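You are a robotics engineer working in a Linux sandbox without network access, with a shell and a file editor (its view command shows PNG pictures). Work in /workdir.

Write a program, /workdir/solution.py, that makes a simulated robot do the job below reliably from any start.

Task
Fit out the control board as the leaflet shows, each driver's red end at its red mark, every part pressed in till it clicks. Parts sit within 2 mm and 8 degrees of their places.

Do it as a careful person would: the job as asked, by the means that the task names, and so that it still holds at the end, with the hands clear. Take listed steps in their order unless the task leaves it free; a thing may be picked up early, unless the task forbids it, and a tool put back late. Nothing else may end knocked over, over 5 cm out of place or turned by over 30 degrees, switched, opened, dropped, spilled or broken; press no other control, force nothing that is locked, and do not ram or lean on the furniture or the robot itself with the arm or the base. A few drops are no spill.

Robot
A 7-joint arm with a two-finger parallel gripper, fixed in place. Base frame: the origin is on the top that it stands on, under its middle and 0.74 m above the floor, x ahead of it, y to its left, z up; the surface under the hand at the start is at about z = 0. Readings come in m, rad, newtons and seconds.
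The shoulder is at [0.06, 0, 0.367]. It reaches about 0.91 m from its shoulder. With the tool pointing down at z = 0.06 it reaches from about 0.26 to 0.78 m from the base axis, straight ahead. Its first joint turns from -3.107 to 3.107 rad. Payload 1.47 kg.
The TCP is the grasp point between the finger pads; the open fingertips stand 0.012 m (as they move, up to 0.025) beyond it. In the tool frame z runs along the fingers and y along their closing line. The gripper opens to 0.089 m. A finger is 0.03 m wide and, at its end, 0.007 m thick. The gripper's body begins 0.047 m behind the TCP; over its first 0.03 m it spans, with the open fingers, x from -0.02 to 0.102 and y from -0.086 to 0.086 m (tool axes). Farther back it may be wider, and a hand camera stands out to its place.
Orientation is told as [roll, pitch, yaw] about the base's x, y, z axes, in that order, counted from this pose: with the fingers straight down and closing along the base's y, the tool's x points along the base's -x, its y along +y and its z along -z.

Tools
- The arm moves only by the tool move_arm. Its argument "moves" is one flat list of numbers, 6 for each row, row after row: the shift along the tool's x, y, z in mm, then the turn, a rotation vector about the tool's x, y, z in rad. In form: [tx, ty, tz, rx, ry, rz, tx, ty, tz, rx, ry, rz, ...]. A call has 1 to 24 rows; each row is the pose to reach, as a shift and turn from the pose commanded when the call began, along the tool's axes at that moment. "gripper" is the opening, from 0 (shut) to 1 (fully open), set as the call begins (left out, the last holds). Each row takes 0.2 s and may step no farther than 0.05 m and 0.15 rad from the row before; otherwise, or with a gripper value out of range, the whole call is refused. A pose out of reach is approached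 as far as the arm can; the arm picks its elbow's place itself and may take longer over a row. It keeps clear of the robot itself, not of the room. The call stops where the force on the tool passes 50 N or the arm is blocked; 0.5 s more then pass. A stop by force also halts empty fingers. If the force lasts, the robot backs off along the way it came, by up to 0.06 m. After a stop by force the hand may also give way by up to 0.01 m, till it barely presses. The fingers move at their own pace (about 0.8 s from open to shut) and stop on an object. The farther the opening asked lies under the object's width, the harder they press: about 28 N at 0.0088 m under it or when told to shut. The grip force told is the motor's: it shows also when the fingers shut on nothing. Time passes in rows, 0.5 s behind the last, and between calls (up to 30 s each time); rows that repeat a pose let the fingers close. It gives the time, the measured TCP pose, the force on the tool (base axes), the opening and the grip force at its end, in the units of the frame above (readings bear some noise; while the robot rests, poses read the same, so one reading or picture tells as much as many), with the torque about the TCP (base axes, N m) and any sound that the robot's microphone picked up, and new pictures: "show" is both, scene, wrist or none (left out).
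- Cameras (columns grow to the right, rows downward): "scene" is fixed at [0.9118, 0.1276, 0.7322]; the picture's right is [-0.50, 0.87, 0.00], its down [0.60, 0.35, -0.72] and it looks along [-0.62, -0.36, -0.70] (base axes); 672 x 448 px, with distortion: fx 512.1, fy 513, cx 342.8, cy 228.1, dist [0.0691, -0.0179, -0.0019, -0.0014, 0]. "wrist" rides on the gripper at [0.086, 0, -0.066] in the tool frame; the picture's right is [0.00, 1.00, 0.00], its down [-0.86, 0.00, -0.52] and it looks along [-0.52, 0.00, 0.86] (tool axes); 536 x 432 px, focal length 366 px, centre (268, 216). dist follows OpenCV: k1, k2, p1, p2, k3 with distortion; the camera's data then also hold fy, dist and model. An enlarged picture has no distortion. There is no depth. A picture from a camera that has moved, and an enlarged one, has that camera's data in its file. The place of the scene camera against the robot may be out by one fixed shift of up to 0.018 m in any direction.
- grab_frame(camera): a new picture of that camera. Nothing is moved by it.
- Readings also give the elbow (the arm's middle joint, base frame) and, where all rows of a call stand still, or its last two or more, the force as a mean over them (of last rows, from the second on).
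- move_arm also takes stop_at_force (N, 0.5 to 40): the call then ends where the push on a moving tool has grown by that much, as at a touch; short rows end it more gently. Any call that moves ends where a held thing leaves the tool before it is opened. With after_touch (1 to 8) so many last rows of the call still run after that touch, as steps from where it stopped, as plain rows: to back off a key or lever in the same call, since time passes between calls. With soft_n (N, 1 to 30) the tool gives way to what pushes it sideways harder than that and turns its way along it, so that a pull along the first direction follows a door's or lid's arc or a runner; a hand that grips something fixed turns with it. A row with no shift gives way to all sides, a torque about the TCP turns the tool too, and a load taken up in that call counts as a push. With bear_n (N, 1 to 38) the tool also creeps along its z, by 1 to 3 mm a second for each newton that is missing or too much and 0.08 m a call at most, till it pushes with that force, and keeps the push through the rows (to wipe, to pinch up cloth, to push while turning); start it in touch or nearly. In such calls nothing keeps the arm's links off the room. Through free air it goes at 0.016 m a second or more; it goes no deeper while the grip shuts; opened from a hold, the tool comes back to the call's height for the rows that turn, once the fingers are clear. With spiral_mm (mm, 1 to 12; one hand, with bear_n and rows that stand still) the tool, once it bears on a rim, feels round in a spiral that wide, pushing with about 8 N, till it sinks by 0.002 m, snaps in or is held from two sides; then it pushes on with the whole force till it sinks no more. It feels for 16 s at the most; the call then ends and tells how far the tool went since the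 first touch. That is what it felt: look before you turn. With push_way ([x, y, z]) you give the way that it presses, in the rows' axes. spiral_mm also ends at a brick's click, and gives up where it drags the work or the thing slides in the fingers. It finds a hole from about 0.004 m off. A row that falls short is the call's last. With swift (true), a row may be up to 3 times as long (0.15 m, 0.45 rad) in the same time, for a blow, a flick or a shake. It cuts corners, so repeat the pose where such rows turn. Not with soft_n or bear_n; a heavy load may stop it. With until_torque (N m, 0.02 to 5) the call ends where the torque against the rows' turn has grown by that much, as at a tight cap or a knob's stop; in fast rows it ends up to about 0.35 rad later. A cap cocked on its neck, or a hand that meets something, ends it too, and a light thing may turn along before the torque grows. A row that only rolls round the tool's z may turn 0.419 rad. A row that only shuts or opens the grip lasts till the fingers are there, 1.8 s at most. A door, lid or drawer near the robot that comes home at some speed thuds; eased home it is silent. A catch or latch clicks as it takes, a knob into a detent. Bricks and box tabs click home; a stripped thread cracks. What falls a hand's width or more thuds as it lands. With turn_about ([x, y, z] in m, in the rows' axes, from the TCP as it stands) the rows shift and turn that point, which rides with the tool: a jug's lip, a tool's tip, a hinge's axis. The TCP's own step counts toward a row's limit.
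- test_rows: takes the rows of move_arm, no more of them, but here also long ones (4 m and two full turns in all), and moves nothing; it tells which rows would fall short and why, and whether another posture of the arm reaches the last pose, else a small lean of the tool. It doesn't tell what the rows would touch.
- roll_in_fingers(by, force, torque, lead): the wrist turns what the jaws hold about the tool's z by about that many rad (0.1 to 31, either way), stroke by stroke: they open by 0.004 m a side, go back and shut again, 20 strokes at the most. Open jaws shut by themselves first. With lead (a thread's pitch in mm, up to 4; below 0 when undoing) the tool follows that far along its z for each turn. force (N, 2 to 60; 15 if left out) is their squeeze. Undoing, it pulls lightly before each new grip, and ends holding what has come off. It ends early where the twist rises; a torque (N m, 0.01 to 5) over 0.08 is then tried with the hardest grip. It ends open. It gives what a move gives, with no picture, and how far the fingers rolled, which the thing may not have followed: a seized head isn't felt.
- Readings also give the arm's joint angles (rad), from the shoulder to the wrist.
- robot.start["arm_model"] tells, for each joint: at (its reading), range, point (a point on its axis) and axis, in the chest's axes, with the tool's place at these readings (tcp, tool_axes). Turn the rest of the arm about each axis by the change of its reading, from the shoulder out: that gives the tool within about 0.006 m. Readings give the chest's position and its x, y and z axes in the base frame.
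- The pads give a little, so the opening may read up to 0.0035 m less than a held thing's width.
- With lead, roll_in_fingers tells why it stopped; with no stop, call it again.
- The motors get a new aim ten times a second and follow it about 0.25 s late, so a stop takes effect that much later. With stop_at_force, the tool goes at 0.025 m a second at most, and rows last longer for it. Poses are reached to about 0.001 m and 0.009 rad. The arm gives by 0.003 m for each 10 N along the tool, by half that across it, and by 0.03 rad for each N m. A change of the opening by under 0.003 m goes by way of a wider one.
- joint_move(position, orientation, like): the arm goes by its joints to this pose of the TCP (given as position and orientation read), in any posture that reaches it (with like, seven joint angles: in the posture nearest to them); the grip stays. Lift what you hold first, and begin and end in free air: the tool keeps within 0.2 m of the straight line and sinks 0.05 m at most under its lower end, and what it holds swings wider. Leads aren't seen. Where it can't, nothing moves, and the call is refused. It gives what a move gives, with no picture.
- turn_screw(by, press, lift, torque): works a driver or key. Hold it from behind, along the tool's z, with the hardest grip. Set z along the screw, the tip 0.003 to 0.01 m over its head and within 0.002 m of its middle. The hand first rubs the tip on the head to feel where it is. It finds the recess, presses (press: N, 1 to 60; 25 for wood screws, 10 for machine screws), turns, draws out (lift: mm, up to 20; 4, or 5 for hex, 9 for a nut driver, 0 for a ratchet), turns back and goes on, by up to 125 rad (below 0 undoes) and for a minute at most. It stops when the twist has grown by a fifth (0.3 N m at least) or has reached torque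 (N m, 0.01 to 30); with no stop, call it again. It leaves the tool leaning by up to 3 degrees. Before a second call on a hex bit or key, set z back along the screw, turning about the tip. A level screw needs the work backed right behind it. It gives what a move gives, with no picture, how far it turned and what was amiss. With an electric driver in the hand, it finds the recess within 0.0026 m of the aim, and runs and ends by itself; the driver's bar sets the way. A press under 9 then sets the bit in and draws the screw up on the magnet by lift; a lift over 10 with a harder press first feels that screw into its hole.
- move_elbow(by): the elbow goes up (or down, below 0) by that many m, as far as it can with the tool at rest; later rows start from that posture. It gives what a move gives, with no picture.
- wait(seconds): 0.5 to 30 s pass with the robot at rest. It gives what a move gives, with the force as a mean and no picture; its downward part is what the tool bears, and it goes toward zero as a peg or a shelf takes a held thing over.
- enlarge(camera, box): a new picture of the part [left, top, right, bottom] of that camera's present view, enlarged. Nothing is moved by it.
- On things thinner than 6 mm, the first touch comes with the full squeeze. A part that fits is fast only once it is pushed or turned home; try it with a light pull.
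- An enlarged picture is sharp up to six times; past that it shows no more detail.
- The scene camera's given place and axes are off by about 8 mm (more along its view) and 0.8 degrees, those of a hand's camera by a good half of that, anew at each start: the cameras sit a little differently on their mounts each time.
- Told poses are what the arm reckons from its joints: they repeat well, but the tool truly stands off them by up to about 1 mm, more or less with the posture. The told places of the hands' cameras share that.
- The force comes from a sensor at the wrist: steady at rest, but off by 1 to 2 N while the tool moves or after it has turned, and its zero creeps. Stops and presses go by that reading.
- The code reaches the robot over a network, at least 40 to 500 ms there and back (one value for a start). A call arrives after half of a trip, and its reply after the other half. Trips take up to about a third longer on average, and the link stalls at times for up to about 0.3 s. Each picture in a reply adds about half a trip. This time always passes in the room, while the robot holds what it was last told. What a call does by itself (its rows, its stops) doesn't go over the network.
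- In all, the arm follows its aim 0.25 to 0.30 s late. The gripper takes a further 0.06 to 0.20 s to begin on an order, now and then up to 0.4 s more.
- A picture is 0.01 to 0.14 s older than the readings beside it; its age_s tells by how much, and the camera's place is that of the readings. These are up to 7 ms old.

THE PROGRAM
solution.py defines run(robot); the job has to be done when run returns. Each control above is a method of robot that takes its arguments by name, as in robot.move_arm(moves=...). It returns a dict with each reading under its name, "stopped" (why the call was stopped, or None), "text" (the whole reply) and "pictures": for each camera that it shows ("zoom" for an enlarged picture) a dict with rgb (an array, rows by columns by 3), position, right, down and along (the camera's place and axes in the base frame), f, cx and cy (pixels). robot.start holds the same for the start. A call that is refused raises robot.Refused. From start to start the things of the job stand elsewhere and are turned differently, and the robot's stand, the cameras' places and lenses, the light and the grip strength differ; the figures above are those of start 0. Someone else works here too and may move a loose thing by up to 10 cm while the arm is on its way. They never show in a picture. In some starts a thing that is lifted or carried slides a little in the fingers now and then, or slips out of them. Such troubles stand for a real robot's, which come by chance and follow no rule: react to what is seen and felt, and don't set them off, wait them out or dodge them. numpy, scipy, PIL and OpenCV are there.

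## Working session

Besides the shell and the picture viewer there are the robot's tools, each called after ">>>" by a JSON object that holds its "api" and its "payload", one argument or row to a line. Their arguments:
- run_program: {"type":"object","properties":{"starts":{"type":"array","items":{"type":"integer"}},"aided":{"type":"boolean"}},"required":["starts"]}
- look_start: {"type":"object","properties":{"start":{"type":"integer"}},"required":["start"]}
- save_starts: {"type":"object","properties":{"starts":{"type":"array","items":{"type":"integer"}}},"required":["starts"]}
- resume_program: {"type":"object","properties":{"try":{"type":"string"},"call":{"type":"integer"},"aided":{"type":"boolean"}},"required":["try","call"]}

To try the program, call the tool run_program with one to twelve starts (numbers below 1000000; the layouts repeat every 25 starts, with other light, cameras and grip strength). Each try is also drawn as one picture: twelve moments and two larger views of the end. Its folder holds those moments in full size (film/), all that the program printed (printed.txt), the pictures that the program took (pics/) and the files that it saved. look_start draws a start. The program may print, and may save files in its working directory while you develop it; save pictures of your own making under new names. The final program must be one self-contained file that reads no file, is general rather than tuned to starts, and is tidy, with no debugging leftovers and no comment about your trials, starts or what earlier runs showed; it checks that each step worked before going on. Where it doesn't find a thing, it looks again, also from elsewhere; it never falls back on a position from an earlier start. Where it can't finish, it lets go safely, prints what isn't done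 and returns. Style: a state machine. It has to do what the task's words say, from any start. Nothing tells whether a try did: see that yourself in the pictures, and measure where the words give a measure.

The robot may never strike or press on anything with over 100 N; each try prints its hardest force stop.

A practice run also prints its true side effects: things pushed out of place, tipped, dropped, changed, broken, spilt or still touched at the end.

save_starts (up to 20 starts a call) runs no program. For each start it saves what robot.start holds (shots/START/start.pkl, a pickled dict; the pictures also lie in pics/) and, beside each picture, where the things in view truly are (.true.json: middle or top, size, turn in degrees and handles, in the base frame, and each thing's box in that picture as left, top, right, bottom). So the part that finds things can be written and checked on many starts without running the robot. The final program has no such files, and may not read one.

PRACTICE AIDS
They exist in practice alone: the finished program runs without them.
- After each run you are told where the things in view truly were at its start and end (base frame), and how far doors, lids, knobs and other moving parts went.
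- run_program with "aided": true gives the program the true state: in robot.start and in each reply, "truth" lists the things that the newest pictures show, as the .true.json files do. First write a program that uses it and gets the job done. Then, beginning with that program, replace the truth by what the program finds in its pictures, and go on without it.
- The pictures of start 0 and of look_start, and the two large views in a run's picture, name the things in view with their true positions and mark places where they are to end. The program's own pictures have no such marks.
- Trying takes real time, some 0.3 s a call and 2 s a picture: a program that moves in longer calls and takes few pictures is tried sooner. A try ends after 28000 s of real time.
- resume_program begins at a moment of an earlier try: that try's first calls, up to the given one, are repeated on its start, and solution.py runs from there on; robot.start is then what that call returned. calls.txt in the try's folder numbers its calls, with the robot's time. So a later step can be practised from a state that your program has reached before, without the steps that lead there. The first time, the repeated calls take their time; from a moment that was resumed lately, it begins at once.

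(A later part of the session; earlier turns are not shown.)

```bash
cd /workdir; cat src/80_job.py
```

```text
# ----------------------------------------------------------------------------
# The job, as a state machine.
# ----------------------------------------------------------------------------

TOUCH, PULL = 4.0, 9.0          # N that count as a touch, and as a light pull
PRESSES = (4, 7, 11, 15, 19, 24, 30)   # N with which a part is pressed, one after the other
# Where a part is tried beside its seat as seen: along the camera's line of sight, and across it.
POKES = np.array([(0, 0), (0, 0), (0.8, 0), (-0.8, 0), (0, 0.8), (0, -0.8), (1.6, 0), (-1.6, 0)])
LOOKING = 50.0                  # the opening at which the fingers leave the view free
MOST_ATTEMPTS, MOST_TROUBLES = 16, 50   # for one socket, and in all
SEARCH_DISTANCES = (330, 250, 430)


class Job:
    """Each state is a method that does its step, checks it and gives the next state."""

    def __init__(self, robot):
        self.arm = Arm(robot)
        self.world = World(self.arm)
        self.sight, self.planner = Sight(self.world), Planner(self.world)
        self.socket = self.part = self.carry = None
        self.goal = None         # the socket, or None while a part is only being put out of the way
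        self.seat = self.bias = None   # where the held part is to go, and how far beside that it is aimed
        self.misjudged = 0.0     # by how much the held part has been felt to be lower than it is seen
        self.way_out = []        # poses by which the hand leaves where it is
        self.last_seen = None    # where a part was before it went missing
        self.attempts = self.searches = self.carries = self.pokes = self.mishaps = self.troubles = 0
        self.given_up = []

    def run(self):
        state = self.rise
        while state:
            try:
                state = state()
            except Exception as trouble:   # whatever it is, the hand has to be got clear
                print(f"Trouble: {trouble}.")
                self.troubles += 1
                if self.troubles > (MOST_TROUBLES + 5 if self.socket else 5):
                    state = self.report
                elif self.socket:
                    state = self.recover

    # Getting to know the bench

    def rise(self):
        arm = self.arm
        if not arm.slide(shifted(arm.aim, EZ * max(TALL + 60 - arm.aim[2, 3], 1))):
            arm.slide(shifted(arm.aim, -20 * unit(arm.aim[:3, 3] * [1, 1, 0])))
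        return self.find_board

    def find_board(self):
        return self.find_leaflet if self.sight.find_board() else self.report

    def find_leaflet(self):
        return self.calibrate if self.sight.find_leaflet() else self.report

    def calibrate(self):
        return self.survey if self.sight.calibrate() else self.report

    def survey(self):
        self.sight.survey(380, lambda: False)
        return self.choose

    # Choosing a part

    def candidates(self):
        return [p for p in self.world.loose if p.kind is self.socket.kind]

    def choose(self):
        world = self.world
        socket = next((s for s in SOCKETS if s not in world.seated and s not in self.given_up), None)
        if socket is None or self.troubles > MOST_TROUBLES:
            return self.finish
        if socket is not self.socket:
            self.socket, self.attempts, self.searches, self.carries, self.planner.failures = socket, 0, 0, 0, []
        if self.attempts >= MOST_ATTEMPTS:
            return self.give_up
        if not self.candidates():
            return self.search
        mouth = apply(world.board.T, socket.seat[:3, 3])
        self.part, self.goal = min(self.candidates(), key=lambda p: np.linalg.norm(p.middle - mouth)
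                                   + 2000 * max(0.8 - p.match.support, 0)), socket
        if blocker := self.planner.covering(socket, self.part):
            self.part, self.goal = blocker, None
        return self.make_out if self.part in world.strays else self.inspect

    def look_round(self, stray, finished):
        """Look at a stray from other sides, till it is finished."""
        eyes = [apply(self.arm.tool, CAMERA[:3, 3])]
        while not finished() and len(eyes) < 3 and self.sight.look_at(stray.middle, shun=eyes, without=[stray]):
            eyes.append(apply(self.arm.tool, CAMERA[:3, 3]))
            self.sight.scan()

    def make_out(self):
        """Something unknown lies in the way into the socket. If no look tells what it is, touch has to."""
        world, middle = self.world, self.part.middle
        self.attempts += 1
        self.arm.grip(WIDEST)

        def near(stray):
            return np.linalg.norm(stray.middle - middle) < 25

        self.look_round(self.part, lambda: not any(map(near, world.strays)))
        world.strays = [s for s in world.strays if not near(s)]
        return self.choose

    def search(self):
        """Look at what could not be made out, then over the bench again."""
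        sight, kind = self.sight, self.socket.kind
        if self.searches == len(SEARCH_DISTANCES):
            return self.give_up
        self.arm.grip(WIDEST)
        if self.last_seen is not None and sight.look_at(self.last_seen, WIDE_VIEWS):
            sight.scan()
        for stray in [s for s in self.world.strays if kind in s.kind.kinds][:4]:
            self.look_round(stray, self.candidates)
        if not self.candidates():
            sight.survey(SEARCH_DISTANCES[self.searches], self.candidates, self.last_seen)
            self.searches += 1
        return self.choose

    def give_up(self):
        self.given_up.append(self.socket)
        return self.choose

    def inspect(self):
        """Take a close look at the part and at what lies round it."""
        part, sight = self.part, self.sight
        self.attempts += 1
        self.last_seen = part.middle
        self.arm.grip(max(self.arm.asked, LOOKING))
        eyes = []
        for _ in range(3):
            if not sight.look_at(self.last_seen, shun=eyes, without=[part]):
                break
            eyes.append(apply(self.arm.tool, CAMERA[:3, 3]))
            found = [p for p in sight.scan(self.last_seen) if p.kind is part.kind]
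            nearest = min(found, key=lambda p: np.linalg.norm(p.middle - self.last_seen), default=None)
            if nearest and np.linalg.norm(nearest.middle - self.last_seen) < 25:
                self.part = nearest
                return self.plan
            if part not in self.world.loose and not any(np.linalg.norm(s.middle - self.last_seen) < 25 for s in self.world.strays):
                break
        if part in self.world.loose:
            self.world.loose.remove(part)
        return self.choose

    def plan(self):
        """Plan a carry. Where there is none, make room: take a neighbour away, or push the part into the open."""
        if self.attempts > MOST_ATTEMPTS:
            return self.choose
        planner, part = self.planner, self.part
        self.carry = planner.plan(part, self.goal, REGRASP * (1 + self.carries / 2))
        if self.carry:
            return self.reach
        for other in planner.neighbours(part, self.goal):
            if planner.plan(other, None):
                self.part, self.goal = other, None
                return self.inspect
        return self.rake

    def rake(self):
        arm, part = self.arm, self.part
        push = self.planner.rake(part)
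        if push is None:
            self.attempts += 3
            return self.choose
        (above, start, end), joints = push
        self.planner.failures.append(start)
        arm.grip(0)
        if not self.world.travel(above, joints):
            return self.choose
        self.way_out = [above]
        self.touch_down(start)
        begin, stroke = arm.aim, end[:3, 3] - start[:3, 3]
        arm.slide(shifted(begin, stroke), step=4.0, stop_at_force=PULL)
        done = arm.aim[:3, 3] - begin[:3, 3]
        part.T = shifted(part.T, unit(done) * max(np.linalg.norm(done) - 8, 0))
        back = shifted(arm.aim, -unit(stroke) * min(np.linalg.norm(done), 8))
        self.way_out = [back, shifted(back, 50 * EZ)]
        self.withdraw()
        return self.inspect

    # Taking it

    def reach(self):
        arm, part, carry = self.arm, self.part, self.carry
        far, _, tool = carry.taking.path()
        arm.grip(carry.width + SPARE)
        if self.world.travel(far, carry.taking.joints):
            match = self.sight.refit(part, part.T, twist=0.03)
            if match.followed and np.linalg.norm(match.T[:3, 3] - part.T[:3, 3]) < 4:
                part.T = match.T
                return self.grasp
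        self.planner.failures.append(tool)
        return self.choose

    def touch_down(self, *way):
        """Go along a way with care. A touch just short of its end is eased off, an earlier one is trouble."""
        arm = self.arm
        if not arm.slide(*way, step=5.0, stop_at_force=TOUCH):
            arm.slide(shifted(arm.aim, 0.6 * EZ))
        if np.linalg.norm(arm.aim[:3, 3] - way[-1][:3, 3]) > 2.5:
            self.planner.failures.append(way[-1])
            raise Trouble("the hand met something on its way")

    def grasp(self):
        arm, world, part, carry = self.arm, self.world, self.part, self.carry
        far, near, tool = carry.taking.path(part.T)
        self.way_out = [near, far]
        self.touch_down(far, near, tool)
        match = self.sight.refit(part, part.T)
        if match.quality < 0.3 and not match.followed:
            raise Trouble("the part is no longer between the fingers")
        part.grip = inverse(arm.tool) @ (match.T if match.followed else part.T)
        arm.grip(0)
        if not self.holds():
            self.planner.failures.append(tool)
            raise Trouble("the fingers did not close on the part")
        world.loose.remove(part)
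        world.held, self.mishaps = part, 0
        return self.lift

    def lift(self):
        """Raise the part with a light pull. One that is fast in its own socket is left there."""
        arm, world, part = self.arm, self.world, self.part
        self.carries += 1
        if not arm.slide(self.way_out[0], step=3.0, stop_at_force=PULL) and self.holds():
            if self.goal and any(is_home(part.T, seat) for seat in world.seats(self.goal)):
                self.seat = part.T
                return self.release
            if not arm.slide(self.way_out[0], step=3.0, stop_at_force=2 * PULL):
                self.planner.failures.append(arm.aim)
                world.loose.append(self.let_go())
                raise Trouble("the part is caught")
        self.withdraw()
        return self.bring

    def holds(self):
        return -4.5 < self.arm.opening - self.carry.width < 1.5 and self.arm.opening > 2

    def withdraw(self):
        if self.way_out:
            way, self.way_out = self.way_out, []
            self.arm.slide(*way, step=10.0)

    def after_slip(self, shift=1.5, twist=3 * DEG):
        """Measure how the part sits in the hand. Gives the state that deals with a slip, if there was one."""
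        if self.arm.stopped:
            self.arm.rest()
        if self.arm.opening < 2:
            raise Trouble("the part has slipped out of the fingers")
        if not self.holds() or not self.sight.measure_grip():
            return self.lay_down
        slip = difference(self.part.grip, inverse(self.carry.leaving.grasp))
        return self.replan if np.linalg.norm(slip[:3]) > shift or np.linalg.norm(slip[3:]) > twist else None

    def bring(self):
        carry = self.carry
        if state := self.after_slip():
            return state
        if not self.world.travel(carry.leaving.path()[0], carry.leaving.joints):
            self.planner.failures.append(carry.leaving.path()[2])
            return self.replan
        if state := self.after_slip():
            return state
        carry.leaving.grasp = inverse(self.part.grip)
        far, near, _ = carry.leaving.path()
        self.way_out = [near, far]
        return self.arrive if carry.final else self.set_down

    def replan(self):
        """Plan on from the way that the part really sits in the hand."""
        self.withdraw()
        self.attempts += 0.5
        if self.attempts > MOST_ATTEMPTS:
            return self.lay_down
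        for goal in dict.fromkeys((self.goal, None)):
            if carry := self.planner.plan(self.part, goal, REGRASP * (1 + self.carries / 2), self.carry.width):
                self.carry = carry
                return self.bring
        return self.lay_down

    def set_down(self):
        far, near, tool = self.carry.leaving.path()
        self.touch_down(far, near, shifted(tool, 3 * EZ))
        self.arm.slide(shifted(tool, -3 * EZ), step=0.5, stop_at_force=2.0)
        self.world.loose.append(self.let_go())
        self.withdraw()
        return self.inspect if self.goal else self.choose

    def lay_down(self):
        """Put the part on an open spot just as it sits in the hand, to be found anew."""
        arm, world = self.arm, self.world
        self.withdraw()
        poses = np.array([flat_pose(x, y, yaw, 150) @ pose(FINGERS_DOWN) for x, y, _ in self.planner.free_spots(self.part)
                          for yaw in np.arange(8) * math.pi / 4])
        joints, cost = self.sight.rate_viewpoints(poses)
        if not any(np.isfinite(cost[k]) and world.travel(poses[k], joints[k]) for k in np.argsort(cost)[:6]):
            raise Trouble("there is no free way for the part")
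        self.way_out, self.last_seen = [arm.aim], arm.aim[:3, 3] * [1, 1, 0]
        arm.slide(shifted(arm.aim, EZ * (fingertip(arm.opening) + 1 - arm.aim[2, 3])), step=1.5, stop_at_force=2.5)
        self.let_go()
        self.withdraw()
        return self.look_for_it

    def let_go(self):
        part, self.world.held = self.world.held, None
        part.T = self.arm.tool @ part.grip
        self.arm.grip(max(self.carry.width, self.arm.opening) + SPARE)
        return part

    # Fitting it

    def sight_seat(self):
        """The part's seat as the camera has it from here."""
        return self.sight.board_from_here(self.socket) @ inverse(self.world.board.T) @ self.carry.leaving.part_pose

    def hover(self, gap):
        """Go to where the part's foot is so far above the socket."""
        arm = self.arm
        goal = shifted(self.seat, (self.part.kind.foot + gap) * EZ + self.bias) @ inverse(self.part.grip)
        lag = difference(arm.aim, arm.tool)
        if not arm.slide(nudged(goal, 0.5 * lag * [1, 1, 0, 1, 1, 1]), step=2.0, stop_at_force=TOUCH):
            arm.slide(shifted(arm.aim, EZ))

    def arrive(self):
        far, near, _ = self.carry.leaving.path()
        self.bias, self.misjudged, self.pokes = np.zeros(3), 0.0, 0
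        self.touch_down(far, shifted(near, 2 * EZ))
        self.seat = self.sight_seat()
        self.hover(3.0)
        return self.align

    def align(self):
        """Bring the part's foot just over the socket's mouth, by sight."""
        arm, part = self.arm, self.part
        self.seat = self.sight_seat()
        for _ in range(4):
            if state := self.after_slip(3.0, 6 * DEG):
                return state
            miss = difference(arm.tool @ part.grip, shifted(self.seat, self.bias))
            beside = (miss[:3] + part.kind.foot * np.cross(EZ, miss[3:]))[:2]
            if np.linalg.norm(beside) < 0.4 and np.linalg.norm(miss[3:]) < 1.5 * DEG:
                break
            self.hover(2.0)
        return self.press

    def press(self):
        """Lower the part into its socket and press ever harder as long as it yields, till it clicks."""
        arm, part, clicks = self.arm, self.part, self.arm.clicks
        home = shifted(arm.aim, EZ * ((self.seat - arm.tool @ part.grip)[2, 3] + self.misjudged))

        def push(force):
            arm.slide(shifted(home, -EZ * (1.5 + GIVE * force)), step=0.6, stop_at_force=force)

        for force in PRESSES:
            push(force)
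            if arm.clicks > clicks:
                push(PULL)
                return self.release
            sunk = part.kind.foot - (arm.aim - home)[2, 3]
            pushed_aside = np.linalg.norm((arm.tool - home)[:2, 3]) > 2.0
            if (force > TOUCH and sunk < 0.12 * force - 0.4) or pushed_aside or not arm.stopped or not self.holds():
                break
        return self.feel

    def feel(self):
        """The part has not clicked. If it stands on the rim its height is known, and so the aim can be bettered."""
        arm, part = self.arm, self.part
        self.pokes += 1
        self.after_slip()
        self.seat, T = self.sight_seat(), arm.tool @ part.grip
        ray, height = T[:3, 3] - apply(arm.tool, CAMERA[:3, 3]), T[2, 3] - self.seat[2, 3] - part.kind.foot
        if -1.5 < height < 3:
            self.misjudged = 0.8 * height
        lifted = arm.slide(shifted(arm.aim, EZ * max(2 + self.misjudged - height, 1)), step=1.0, stop_at_force=PULL)
        if not lifted and is_home(T, self.seat):
            return self.release
        if self.pokes == len(POKES):
            self.planner.failures.append(self.carry.leaving.path()[2])
            return self.lay_down
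        self.bias = self.misjudged * ray / ray[2] + turn(EZ * heading(ray))[:, :2] @ POKES[self.pokes]
        self.hover(2.0)
        return self.align

    def release(self):
        """Let go, and see that the part sits in its place."""
        part, world, sight = self.let_go(), self.world, self.sight
        self.withdraw()
        part.T = min(world.seats(self.socket), key=lambda T: np.linalg.norm(difference(T, self.seat)[3:]))
        world.seated[self.socket], eyes = part, []
        for _ in range(3):
            match = sight.refit(part, part.T)
            if match.followed and is_home(match.T, part.T):
                return self.choose
            eyes.append(apply(self.arm.tool, CAMERA[:3, 3]))
            sight.look_at(part.middle, shun=eyes, without=[part])
        del world.seated[self.socket]
        self.last_seen = part.middle
        return self.look_for_it

    # When things go wrong, and at the end

    def recover(self):
        """Get clear, and go on from what is then in the hand."""
        arm, world = self.arm, self.world
        arm.rest()
        if world.held and arm.opening > 2:
            self.mishaps += 1
            return self.replan if self.holds() and self.mishaps == 1 else self.lay_down
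        if world.held:
            self.last_seen, world.held = apply(arm.tool, world.held.grip[:3, 3]) * [1, 1, 0], None
            self.withdraw()
            return self.look_for_it
        if arm.asked == 0 and arm.opening > 2:
            arm.grip(arm.opening + SPARE)
        self.withdraw()
        return self.choose

    def look_for_it(self):
        """See where a part has come to lie that left the hand, and whether anything lies on the board."""
        board = self.world.board.middle
        self.attempts += 1
        self.arm.grip(WIDEST)
        for point in [self.last_seen, board][:1 + (np.linalg.norm(self.last_seen - board) > 70)]:
            if self.sight.look_at(point, WIDE_VIEWS):
                self.sight.scan()
        return self.choose

    def finish(self):
        """Raise the hand well clear."""
        arm = self.arm
        joints = self.world.aloft(arm.joints)[-1]
        self.world.travel(arm.kinematics.forward(joints[None])[0][0], joints)
        return self.report

    def report(self):
        if self.world.held:
            self.arm.slide(shifted(self.arm.aim, -EZ * self.arm.aim[2, 3]), step=1.5, stop_at_force=2.5)
            self.let_go()
            self.arm.slide(shifted(self.arm.aim, 50 * EZ))
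        missing = [s.name for s in SOCKETS if s not in self.world.seated]
        print(f"Not done: {', '.join(missing)}." if missing else "All parts are fitted.")


def is_home(T, seat):
    miss = difference(T, seat)
    return np.linalg.norm(miss[:2]) < 2.0 and abs(miss[2]) < 2.0 and np.linalg.norm(miss[3:]) < 8 * DEG


def run(robot):
    Job(robot).run()
```

```bash
cd /workdir; cat src/60_sight.py
```

```text
# ----------------------------------------------------------------------------
# Looking: finding the board, the leaflet, the racks and the parts.
# ----------------------------------------------------------------------------

# Colours that parts are spotted by, and the colours on the board that may pass for them.
FAMILIES, LOOKALIKES = ([[MATERIALS.index(m) for m in names.split()] for names in group] for group in (
    ("blue", "gold yellow orange", "red", "green", "purple"), ("blue teal", "yellow red", "red", "green", "blue")))
PINCHED = (0.02, 0.05, 0.02)   # how far a held part may turn about the tool's axes
ANYHOW = Rotation.random(900, random_state=0).as_matrix()
CLOSE_VIEWS = [(170, 0, 0.0), (170, -15, 0.3), (170, 20, 0.5), (230, 0, 0.6), (230, -20, 0.8), (230, 31, 1.0),
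               (230, 50, 1.2), (320, -20, 1.6), (320, 0, 1.6), (320, 45, 1.8)]   # distance, pitch in degrees, cost
WIDE_VIEWS = [(330, 15, 0.0), (330, 0, 0.2), (330, 31, 0.3), (400, -15, 0.8)]


def viewpoint(target, distance, pitch, azimuth):
    """The pose of the tool in which its camera looks straight at a point."""
    R = turn(EZ * azimuth) @ turn(EY * pitch * DEG) @ FINGERS_DOWN
    return pose(R, target - R @ apply(CAMERA, (0, 0, distance)))


def over(thing, point, margin=0.0):
    """Whether a point lies above or in a thing that stands level."""
    local, shape = apply(inverse(thing.T), point)[..., :2], thing.kind.shape
    return ((local > shape.low[:2] - margin) & (local < shape.high[:2] + margin)).all(-1)


def paint(mask, view, thing, boxes):
    for corners in apply(thing.T, thing.kind.shape.corners[boxes]):
        if ((corners - view.eye) @ view.T[:3, 2]).min() > 20:
            cv2.fillConvexPoly(mask, cv2.convexHull(view.project(corners).round().astype(np.int32)), 1)


class Sight:
    def __init__(self, world):
        self.world, self.arm = world, world.arm
        self.lens = View(self.arm.robot.start["pictures"]["wrist"])
        self.correction, self.gains = np.eye(4), None   # of the camera's place and of its colours

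    # Pictures

    def view_of(self, picture, *without):
        gains = TABLE_COLOUR * 255 / np.median(picture["rgb"], axis=(0, 1)) if self.gains is None else self.gains
        view = View(picture, self.correction, gains)
        self.arm.tool = view.tool   # the camera's place is told more steadily than the tool's
        view.hiding = self.world.things(*without) + [Thing(hand(round(self.arm.opening - 1.5)), view.tool)]
        held = self.world.held
        if held and held not in without:
            view.hiding.append(Thing(held.kind, view.tool @ held.grip))
        return view

    def snap(self):
        """A whole picture. Only the hand, the stand and the leaflet count as hiding things."""
        world = self.world
        small = [t for t in world.things() if t not in (world.stand, world.leaflet)]
        return self.view_of(self.arm.robot.grab_frame(camera="wrist")["pictures"]["wrist"], *small)

    def zoom(self, point, size, *without):
        """An enlarged picture of what lies round a point, size mm across."""
        lens = self.lens
        lens.T = self.arm.tool @ CAMERA @ self.correction
        whole = np.array([lens.width, lens.height])
        extent = whole * np.clip(size * lens.scale_at(point) / lens.height, 1 / 6, 1)
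        corner = np.clip(lens.project(point) - extent / 2, 0, whole - extent)
        reply = self.arm.robot.enlarge(camera="wrist", box=[round(x) for x in (*corner, *(corner + extent))])
        return self.view_of(reply["pictures"]["zoom"], *without)

    def close_up(self, part, T):
        return self.zoom(apply(T, part.kind.shape.middle), 2 * part.kind.shape.radius + 8, part)

    def refit(self, part, T, view=None, twist=0.02):
        """Fit a part closely, near a pose that it should have."""
        view = view or self.close_up(part, T)
        prior = stiffness(2.0, twist, view.tool[:3, :3])
        rough = fit_edges(part.kind.shape, T, [view], stiffness(1.0, twist, view.tool[:3, :3]), (2.0, 1.2))[0]
        return Match(part.kind, rough, view, prior, (0.8, 0.5, 0.35, 0.3), limit=900)

    def measure_grip(self):
        """Find how the held part sits between the fingers, where it may have slid. Tells whether it was made out."""
        part = self.world.held
        view = self.close_up(part, self.arm.tool @ part.grip)
        match = self.refit(part, view.tool @ part.grip, view, PINCHED)
        for distance, enough in ((2.5, 0.8), (5.0, 0.7)):
            if match.support < enough:
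                slides = [turn(EY * angle) @ (distance * EZ) for angle in np.arange(8) * math.pi / 4]
                slid = max((self.refit(part, view.tool @ shifted(part.grip, slide), view, PINCHED) for slide in slides),
                           key=lambda m: m.found)
                match = slid if slid.found > 1.15 * match.found and slid.support > match.support + 0.1 else match
        if match.support > 0.55:
            part.grip = inverse(view.tool) @ match.T
        return match.support > 0.55

    def board_from_here(self, socket):
        """The board's pose as the camera has it from where it is now."""
        board = self.world.board
        T, centre, prior = board.T, apply(board.T, socket.seat[:3, 3]), stiffness(1.5, 0.008)
        views = [self.zoom(centre, size, board) for size in (95, 42)]
        T = fit_edges(BOARD.shape, T, views[:1], prior, (2.5, 1.5, 0.8), limit=1500)[0]
        T, _, support, _ = fit_edges(BOARD.shape, T, views, prior, (0.6, 0.4, 0.3), board.T, 3000)
        return T if support > 0.45 else board.T

    # Where to look from

    def rate_viewpoints(self, poses):
        """Postures for the poses, and what it costs to go there."""
        obstacles = self.world.obstacles(floor=self.world.unknown)
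        joints, cost = self.world.postures(poses, obstacles)
        cost += 0.08 * np.abs(joints - self.arm.joints).sum(1)
        return joints, np.where(self.world.hand().clearance(poses, obstacles, 15.0) > 12, cost, np.inf)

    def look_at(self, point, views=CLOSE_VIEWS, azimuth=None, shun=(), without=()):
        """Point the camera at a point, from the wanted side or at least not from a shunned one."""
        options = list(itertools.product(views, np.arange(16) * math.pi / 8))
        poses = np.array([viewpoint(point, distance, pitch, a) for (distance, pitch, _), a in options])
        joints, cost = self.rate_viewpoints(poses)
        targets, hiders = point + 9 * np.array([EX, -EX, EY, -EY, -0.5 * EZ]), self.world.things(*without)
        for k in np.flatnonzero(np.isfinite(cost)):
            eye, ((_, _, extra), a) = apply(poses[k], CAMERA[:3, 3]), options[k]
            cost[k] += extra + 4 * np.mean(first_hit(hiders, eye, targets - eye)[0] < 0.97)
            cost[k] += 0 if azimuth is None else 2 * abs(wrap(a - azimuth))
            cost[k] += sum(3 * max(1 - np.linalg.norm(unit(eye - point) - unit(other - point)) / 0.7, 0) for other in shun)
        return any(np.isfinite(cost[k]) and self.world.travel(poses[k], joints[k]) for k in np.argsort(cost)[:8])

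    # The fixed things

    def find_board(self):
        start = self.arm.robot.start["pictures"]["scene"]
        scene = View(start, gains=TABLE_COLOUR.mean() * 255 / np.median(start["rgb"]))
        scene.hiding = [self.world.stand]
        yaws, axis = np.arange(0, 180, 5) * DEG, self.arm.kinematics.points[0] * [1, 1, 0]
        guesses = [T[:3, 3] for _, T in find_footprints(BOARD, [scene], axis, 700, yaws, 4.0)[:2]]
        ahead = heading(self.arm.tool[:3, 3] - axis)
        guesses += [axis + turn(EZ * (ahead + a)) @ (380 * EX) for a in (0, 0.7, -0.7)]
        for guess in guesses:
            if not self.look_at(guess, [(450, 31, 0), (450, 15, 0.3)]):
                continue
            view = self.snap()
            score, T = find_footprints(BOARD, [view], guess, 360, yaws)[0]
            if score > 0.3:
                self.balance(view, T)
                view = self.zoom(T[:3, 3], 190)
                patch, prior = Patch(view, T[:3, 3], 125, 1.0), stiffness(4, (0.02, 0.02, 0.06))
                fits = [fit_edges(BOARD.shape, T @ pose(turn(EZ * a)), [view], prior, (5, 3, 2, 1)) for a in (0, math.pi)]
                T, _, support, _ = max(fits, key=lambda fit: patch.compare(BOARD.shape, fit[0], BOARD.colours)[0])
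                if support > 0.4:
                    self.world.board = Thing(BOARD, flat_pose(*view.on_level(view.project(T[:3, 3]), 0)[:2], heading(T[:3, 0])))
                    return True
        return False

    def balance(self, view, board):
        """Set the colours by the bare table round the board."""
        points = np.array([(x, y, 0) for x in range(-200, 201, 8) for y in range(-160, 161, 8)
                           if abs(x) > 115 or abs(y) > 70], float)
        points = apply(board, points)
        colours = view.sample(view.project(points[view.sees(points)])[None], 1.5)[0] / view.gains
        brightness = colours.sum(1)
        tint = np.median(colours / brightness[:, None], axis=0)
        self.gains = TABLE_COLOUR / (tint * np.percentile(brightness, 70))

    def find_leaflet(self):
        world, views = self.world, []
        board = world.board.T
        yaws = heading(board[:3, 0]) + np.arange(-40, 41, 2) * DEG
        for x in (0, -140, 140, -280, 280):
            if not self.look_at(apply(board, (x, 150, 0)), [(520, 20, 0), (520, 0, 0.2), (460, 31, 0.4)],
                                azimuth=heading(-board[:3, 1])):
                continue
            views.append(self.snap())
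            score, T = find_footprints(LEAFLET, views, apply(board, (0, 180, 0)), 480, yaws, 4.0)[0]
            prior = stiffness((10, 10, 0.5), (0.003, 0.003, 0.05))
            T, weight, *_ = fit_edges(LEAFLET.shape, centred_leaflet(T @ LEAFLET_LEAN, views), views, prior, (10, 6, 4, 3))
            if score > 0.45 and np.linalg.inv(weight)[:2, :2].trace() < 9:
                world.leaflet, world.unknown = Thing(LEAFLET, T), LOW
                return True
        return False

    def calibrate(self):
        """Look at the board from all round, and work out where it is and how the camera sits."""
        board, sightings = self.world.board, []
        guess = board.T

        def misfit(x):
            correction, T = nudged(np.eye(4), x[:6]), nudged(guess, x[6:])
            return np.concatenate([root @ difference(told @ correction @ seen, T) for told, seen, root in sightings]
                                  + [x[:3] / 4, x[3:6] / 0.012, [T[2, 3] / 0.5], T[2, :2] / 0.002])

        for distance, pitch, azimuth in ((250, 20, 0), (220, 0, 1.5), (220, -15, 0), (220, 0, -1.5), (220, 38, 3.14),
                                         (220, -10, 2.4)):
            if not self.look_at(board.middle, [(distance, pitch, 0), (distance + 60, 15, 1)],
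                                heading(-guess[:3, 1]) + azimuth, without=[board]):
                continue
            view = self.zoom(board.middle, 170, board)
            T = Patch(view, board.middle, 160, 1.0).slide(BOARD.shape, board.T, BOARD.colours)[1]
            T, weight, support, _ = fit_edges(BOARD.shape, T, [view], stiffness(5, 0.02), (3, 2, 1.5, 1, 0.7, 0.5), limit=900)
            if support > 0.62:
                spread = np.linalg.inv(weight) + np.linalg.inv(stiffness(0.3, 0.001))
                sightings.append((view.told, inverse(view.T) @ T, np.linalg.cholesky(np.linalg.inv(spread)).T))
                x = least_squares(misfit, np.zeros(12), x_scale=[1, 1, 1, 0.01, 0.01, 0.01] * 2, loss="soft_l1", f_scale=3).x
                self.correction, board.T = nudged(np.eye(4), x[:6]), nudged(guess, x[6:])
        return len(sightings) >= 3

    # The loose things

    def survey(self, distance, finished, first=None):
        """Look over the work area, always where most is still unseen, till all is seen or it is finished."""
        world = self.world
        (x0, y0), (x1, y1) = WORK_AREA
        cells, targets = (apply(world.board.T, [(x, y, 8) for x in np.arange(x0 + rim, x1 - rim + 1, step)
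                                                for y in np.arange(y0 + rim, y1 - rim + 1, step)])
                          for rim, step in ((0, 25), (75, 100)))
        cells = cells[Solid.joined([t.kind.solid.at(t.T) for t in (world.stand, world.leaflet)]).distances(cells).min(1) > 0]
        poses = np.array([viewpoint(target, distance, pitch, a) for target in targets for pitch in (-10, 20, 45)
                          for a in (np.arange(6) + distance / 100) * math.pi / 3])
        joints, cost = self.rate_viewpoints(poses)
        poses, joints, cost = (x[np.isfinite(cost)] for x in (poses, joints, cost))
        covers = np.array([self.coverage(T, cells) for T in poses])
        worth = np.ones(len(cells)) if first is None else 1 + 30 / (1 + (np.linalg.norm(cells - first, axis=1) / 100) ** 4)
        while not finished():
            gain = covers @ worth
            best = np.argmax(gain / (2 + cost + 0.1 * np.abs(joints - self.arm.joints).sum(1)))
            if gain[best] < 3:
                return
            if world.travel(poses[best], joints[best]):
                self.scan()
                worth[covers[best]] = 0
            covers[best] = False

    def coverage(self, tool, cells):
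        """The cells that a picture from this pose shows well."""
        lens, world = self.lens, self.world
        lens.T, lens.hiding = tool @ CAMERA, [world.stand, world.leaflet, Thing(hand(round(self.arm.opening)), tool)]
        return lens.overlooks(cells, 25)

    def scan(self, focus=None):
        """Bring what is known of the things in view up to date. Those near the focus are looked at anew.
        Gives the parts that were recognised."""
        world, view = self.world, self.snap()
        self.update_racks(view)
        hsv = to_hsv(view.image(0.8))
        vivid = hsv[..., 1] * hsv[..., 2] > 0.06
        colours = [vivid & (np.max([likeness(hsv, m) for m in family], axis=0) > 0.5) for family in FAMILIES]
        for part in list(world.loose):
            if view.overlooks(part.middle + 14 * np.array([EX, -EX, EY, -EY]), 3).all():
                near = focus is not None and np.linalg.norm(part.middle - focus) < (70 if part.range > 260 else 12)
                if near or not self.still_there(view, hsv, part):
                    world.loose.remove(part)
        world.strays = [s for s in world.strays if not view.overlooks(s.middle[None], 25)[0]]
        found, tried = [], np.zeros(hsv.shape[:2], bool)
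        while blob := self.next_blob(view, hsv, colours, tried):
            pixels, whole = blob
            tried[pixels[:, 1], pixels[:, 0]] = True
            (x, y), size, angle = cv2.minAreaRect(view.on_level(pixels, 12)[:, :2].astype(np.float32))
            ours = max(size) < 70 and world.outside(np.array([x, y, 0])) < 60
            shares = {m: likeness(hsv[pixels[:, 1], pixels[:, 0]], m).mean() for family in FAMILIES for m in family}
            kinds = [k for k in PART_KINDS if shares[k.colours[0]] > 0.25 or max(shares[c] for c in k.colours) > 0.5]
            part = self.identify(view, pixels.mean(0), kinds) if ours and whole else None
            if part:
                world.loose = [p for p in world.loose if np.linalg.norm(p.middle - part.middle) > 9] + [part]
                found.append(part)
            elif whole or not ours:
                stray = Kind("stray", [box("none", *np.add(size, 2), (0, min(max(size) + 5, 32)))], spacing=100.0)
                stray.kinds = kinds if ours else []
                world.strays.append(Thing(stray, flat_pose(x, y, angle * DEG)))
        world.strays = [s for s in world.strays if all(np.linalg.norm(s.middle - p.middle) > 16 for p in world.loose)]
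        return [p for p in found if p in world.loose]

    def still_there(self, view, hsv, part):
        """Whether a picture shows the part's colours where they should be, or else cannot show them."""
        mask = np.zeros((view.height, view.width), np.uint8)
        paint(mask, view, part, np.s_[:])
        x, y = np.argwhere(mask)[:, ::-1].T
        rays = view.rays(np.c_[x, y])
        depth, material = first_hit([part], view.eye, rays)
        weight = np.where(COLOURED[material], 1.0, 0.3) * (np.isfinite(depth) & (material != MATERIALS.index("metal")))
        shown = weight * (first_hit(self.world.things(part), view.eye, rays)[0] > 0.97 * depth)
        return shown.sum() <= 0.4 * weight.sum() or np.average(likeness(hsv[y, x], material), weights=shown) > 0.18

    def next_blob(self, view, hsv, colours, tried):
        """The largest patch of a part's colour that no known thing accounts for: its pixels, and
        whether the picture shows all of it."""
        world, best, most = self.world, None, 22.0
        known, board = np.zeros((2, view.height, view.width), np.uint8)
        for part in world.loose + list(world.seated.values()):
            paint(known, view, part, np.s_[:])
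        paint(board, view, world.board, [0])
        margin = np.ones((2 * round(2 + 900 / max(view.eye[2], 100)) + 1,) * 2, np.uint8)
        for lookalikes, mask in zip(LOOKALIKES, colours):
            explained = known.copy()
            paint(explained, view, world.board, np.isin(BOARD.shape.material, lookalikes))
            explained = cv2.dilate(explained, margin) > 0
            explained |= (board > 0) & (likeness(hsv, MATERIALS.index("pcb")) > 0.3)
            mask = cv2.morphologyEx((mask & ~explained & ~tried).astype(np.uint8), cv2.MORPH_CLOSE, np.ones((3, 3), np.uint8))
            count, labels, stats, centres = cv2.connectedComponentsWithStats(mask)
            points = view.on_level(centres, 12)
            for k in np.flatnonzero(stats[1:, 4] > 14) + 1:
                area = stats[k, 4] / view.scale_at(points[k]) ** 2
                if area > most and view.overlooks(points[k][None])[0]:
                    pixels = np.argwhere((labels == k) & ~tried)[:, ::-1]
                    if len(pixels) > 14:
                        best, most = (pixels, view.shows(pixels, 3).all()), area
        return best

    def identify(self, wide, pixel, kinds):
        """The part that shows at a pixel of a whole picture, if it is of one of the kinds."""
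        world = self.world
        if not kinds:
            return None
        raised = any(over(t, wide.on_level(pixel, 20), 3) for t in world.racks + [world.board])
        middles = {k: wide.on_level(pixel, 30 if k is STICK else 22 if raised else 9) for k in kinds}
        view = self.zoom(wide.on_level(pixel, 15), 58, *world.strays, *world.racks)
        matches = [recognise(k, view, middles[k], [turn(EZ * yaw) @ T[:3, :3] for T, _ in k.rests
                                                   for yaw in np.arange(24) * 15 * DEG]) for k in kinds]
        matches.sort(key=lambda m: -m.merit)
        best = self.settle(matches[0], view)
        if not best.sure and (best is matches[0] or best.support < 0.7):
            best = matches[0]
            for kind in [m.kind for m in matches]:
                if not best.sure:
                    best = max(best, recognise(kind, view, middles[kind], ANYHOW, 6), key=lambda m: m.merit)
            best = self.settle(best, view)
        fixed = Solid.joined([TABLE, BOARD.solid.at(world.board.T)]).with_berth(0)
        body = Solid.of(best.kind.shape.boxes[:1]).clearance(best.T[None], fixed)[0]
        if not best.good or body < -0.025 * np.linalg.norm(best.T[:3, 3] - view.eye):
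            return None
        part = Thing(best.kind, best.T)
        part.match, part.range = best, np.linalg.norm(part.middle - view.eye)
        return part

    def settle(self, match, view):
        """Set a match down on what bears it, if it lies as a part at rest does."""
        kind, racks, view, settled = match.kind, self.world.racks, copy.copy(view), []
        view.hiding = view.hiding + racks
        prior = stiffness((1.5, 1.5, 0.25), (0.004, 0.004, 0.1))
        for seen in [match.T @ twin for twin in kind.twins[:1 if match.sure else None]]:
            middle = apply(seen, kind.shape.middle)
            rest = max((T for T, _ in kind.rests), key=lambda T: T[2, :3] @ seen[2, :3])
            R = seen[:3, :3] @ aligning(rest[2, :3], seen[2, :3])
            T, ray = pose(R, middle - R @ kind.shape.middle), middle - view.eye
            levels = [] if any(over(rack, middle, -3) for rack in racks) else [0.0]
            if any(over(rack, middle, 4) for rack in racks):
                levels += [RACK_TOP] + [RACK_TOP - kind.foot] * bool(rest[2, 2] > 0.99)
            doubt = 1 if match.sure else 2
            for drop in kind.lowest(T) - np.array(levels):
                if abs(drop) < doubt * (3.5 + 0.025 * np.linalg.norm(ray)) and rest[2, :3] @ seen[2, :3] > math.cos(doubt * 9 * DEG):
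                    rough = fit_edges(kind.outline, shifted(T, -drop * ray / ray[2]), [view], prior, (2.5, 1.2)[:2 * doubt - 2])[0]
                    settled.append(Match(kind, rough, view, prior, (0.8, 0.5, 0.35)))
        level = max(settled, key=lambda m: m.merit, default=match)
        if settled and not level.sure:
            beside = [shifted(level.T, turn(EZ * angle) @ EX) for angle in np.arange(6) * math.pi / 3]
            level = max([level] + [Match(kind, T, view, prior, (0.6, 0.5, 0.35)) for T in beside], key=lambda m: m.merit)
        return level if level.quality > match.quality - 0.05 and level.support > match.support - 0.12 else match

    def update_racks(self, view):
        world = self.world
        top = np.array([(x, y, RACK_TOP) for x in range(-72, 73, 8) for y in (-13, 13)], float)
        for rack in list(world.racks):
            points = apply(rack.T, top)
            points = points[view.overlooks(points, 3)]
            if len(points) > 12 and view.likeness(points[None], "grey").mean() < 0.3:
                world.racks.remove(rack)
        centre = view.on_level(view.centre, RACK_TOP)
        reach = 3 * round(np.linalg.norm(centre - view.eye) * 0.36)
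        for score, T in find_footprints(RACK, [view], centre, reach, np.arange(0, 180, 4) * DEG):
            same = [rack for rack in world.racks if over(rack, apply(T, top), 2).mean() > 0.2]
            if score < 0.36 or world.outside(T[:3, 3]) > 0 or over(world.board, apply(T, top), -5).any():
                continue
            if any(rack.score > score + 0.1 or rack.eye is view.T for rack in same):
                continue
            T, _, support, _ = fit_edges(RACK.shape, T, [view], stiffness((5, 5, 0.3), (0.002, 0.002, 0.05)), (7, 4, 2.5, 1.5))
            if support > 0.3:
                rack = Thing(RACK, T)
                rack.score, rack.eye = score, view.T
                world.racks = [r for r in world.racks if r not in same] + [rack]
```

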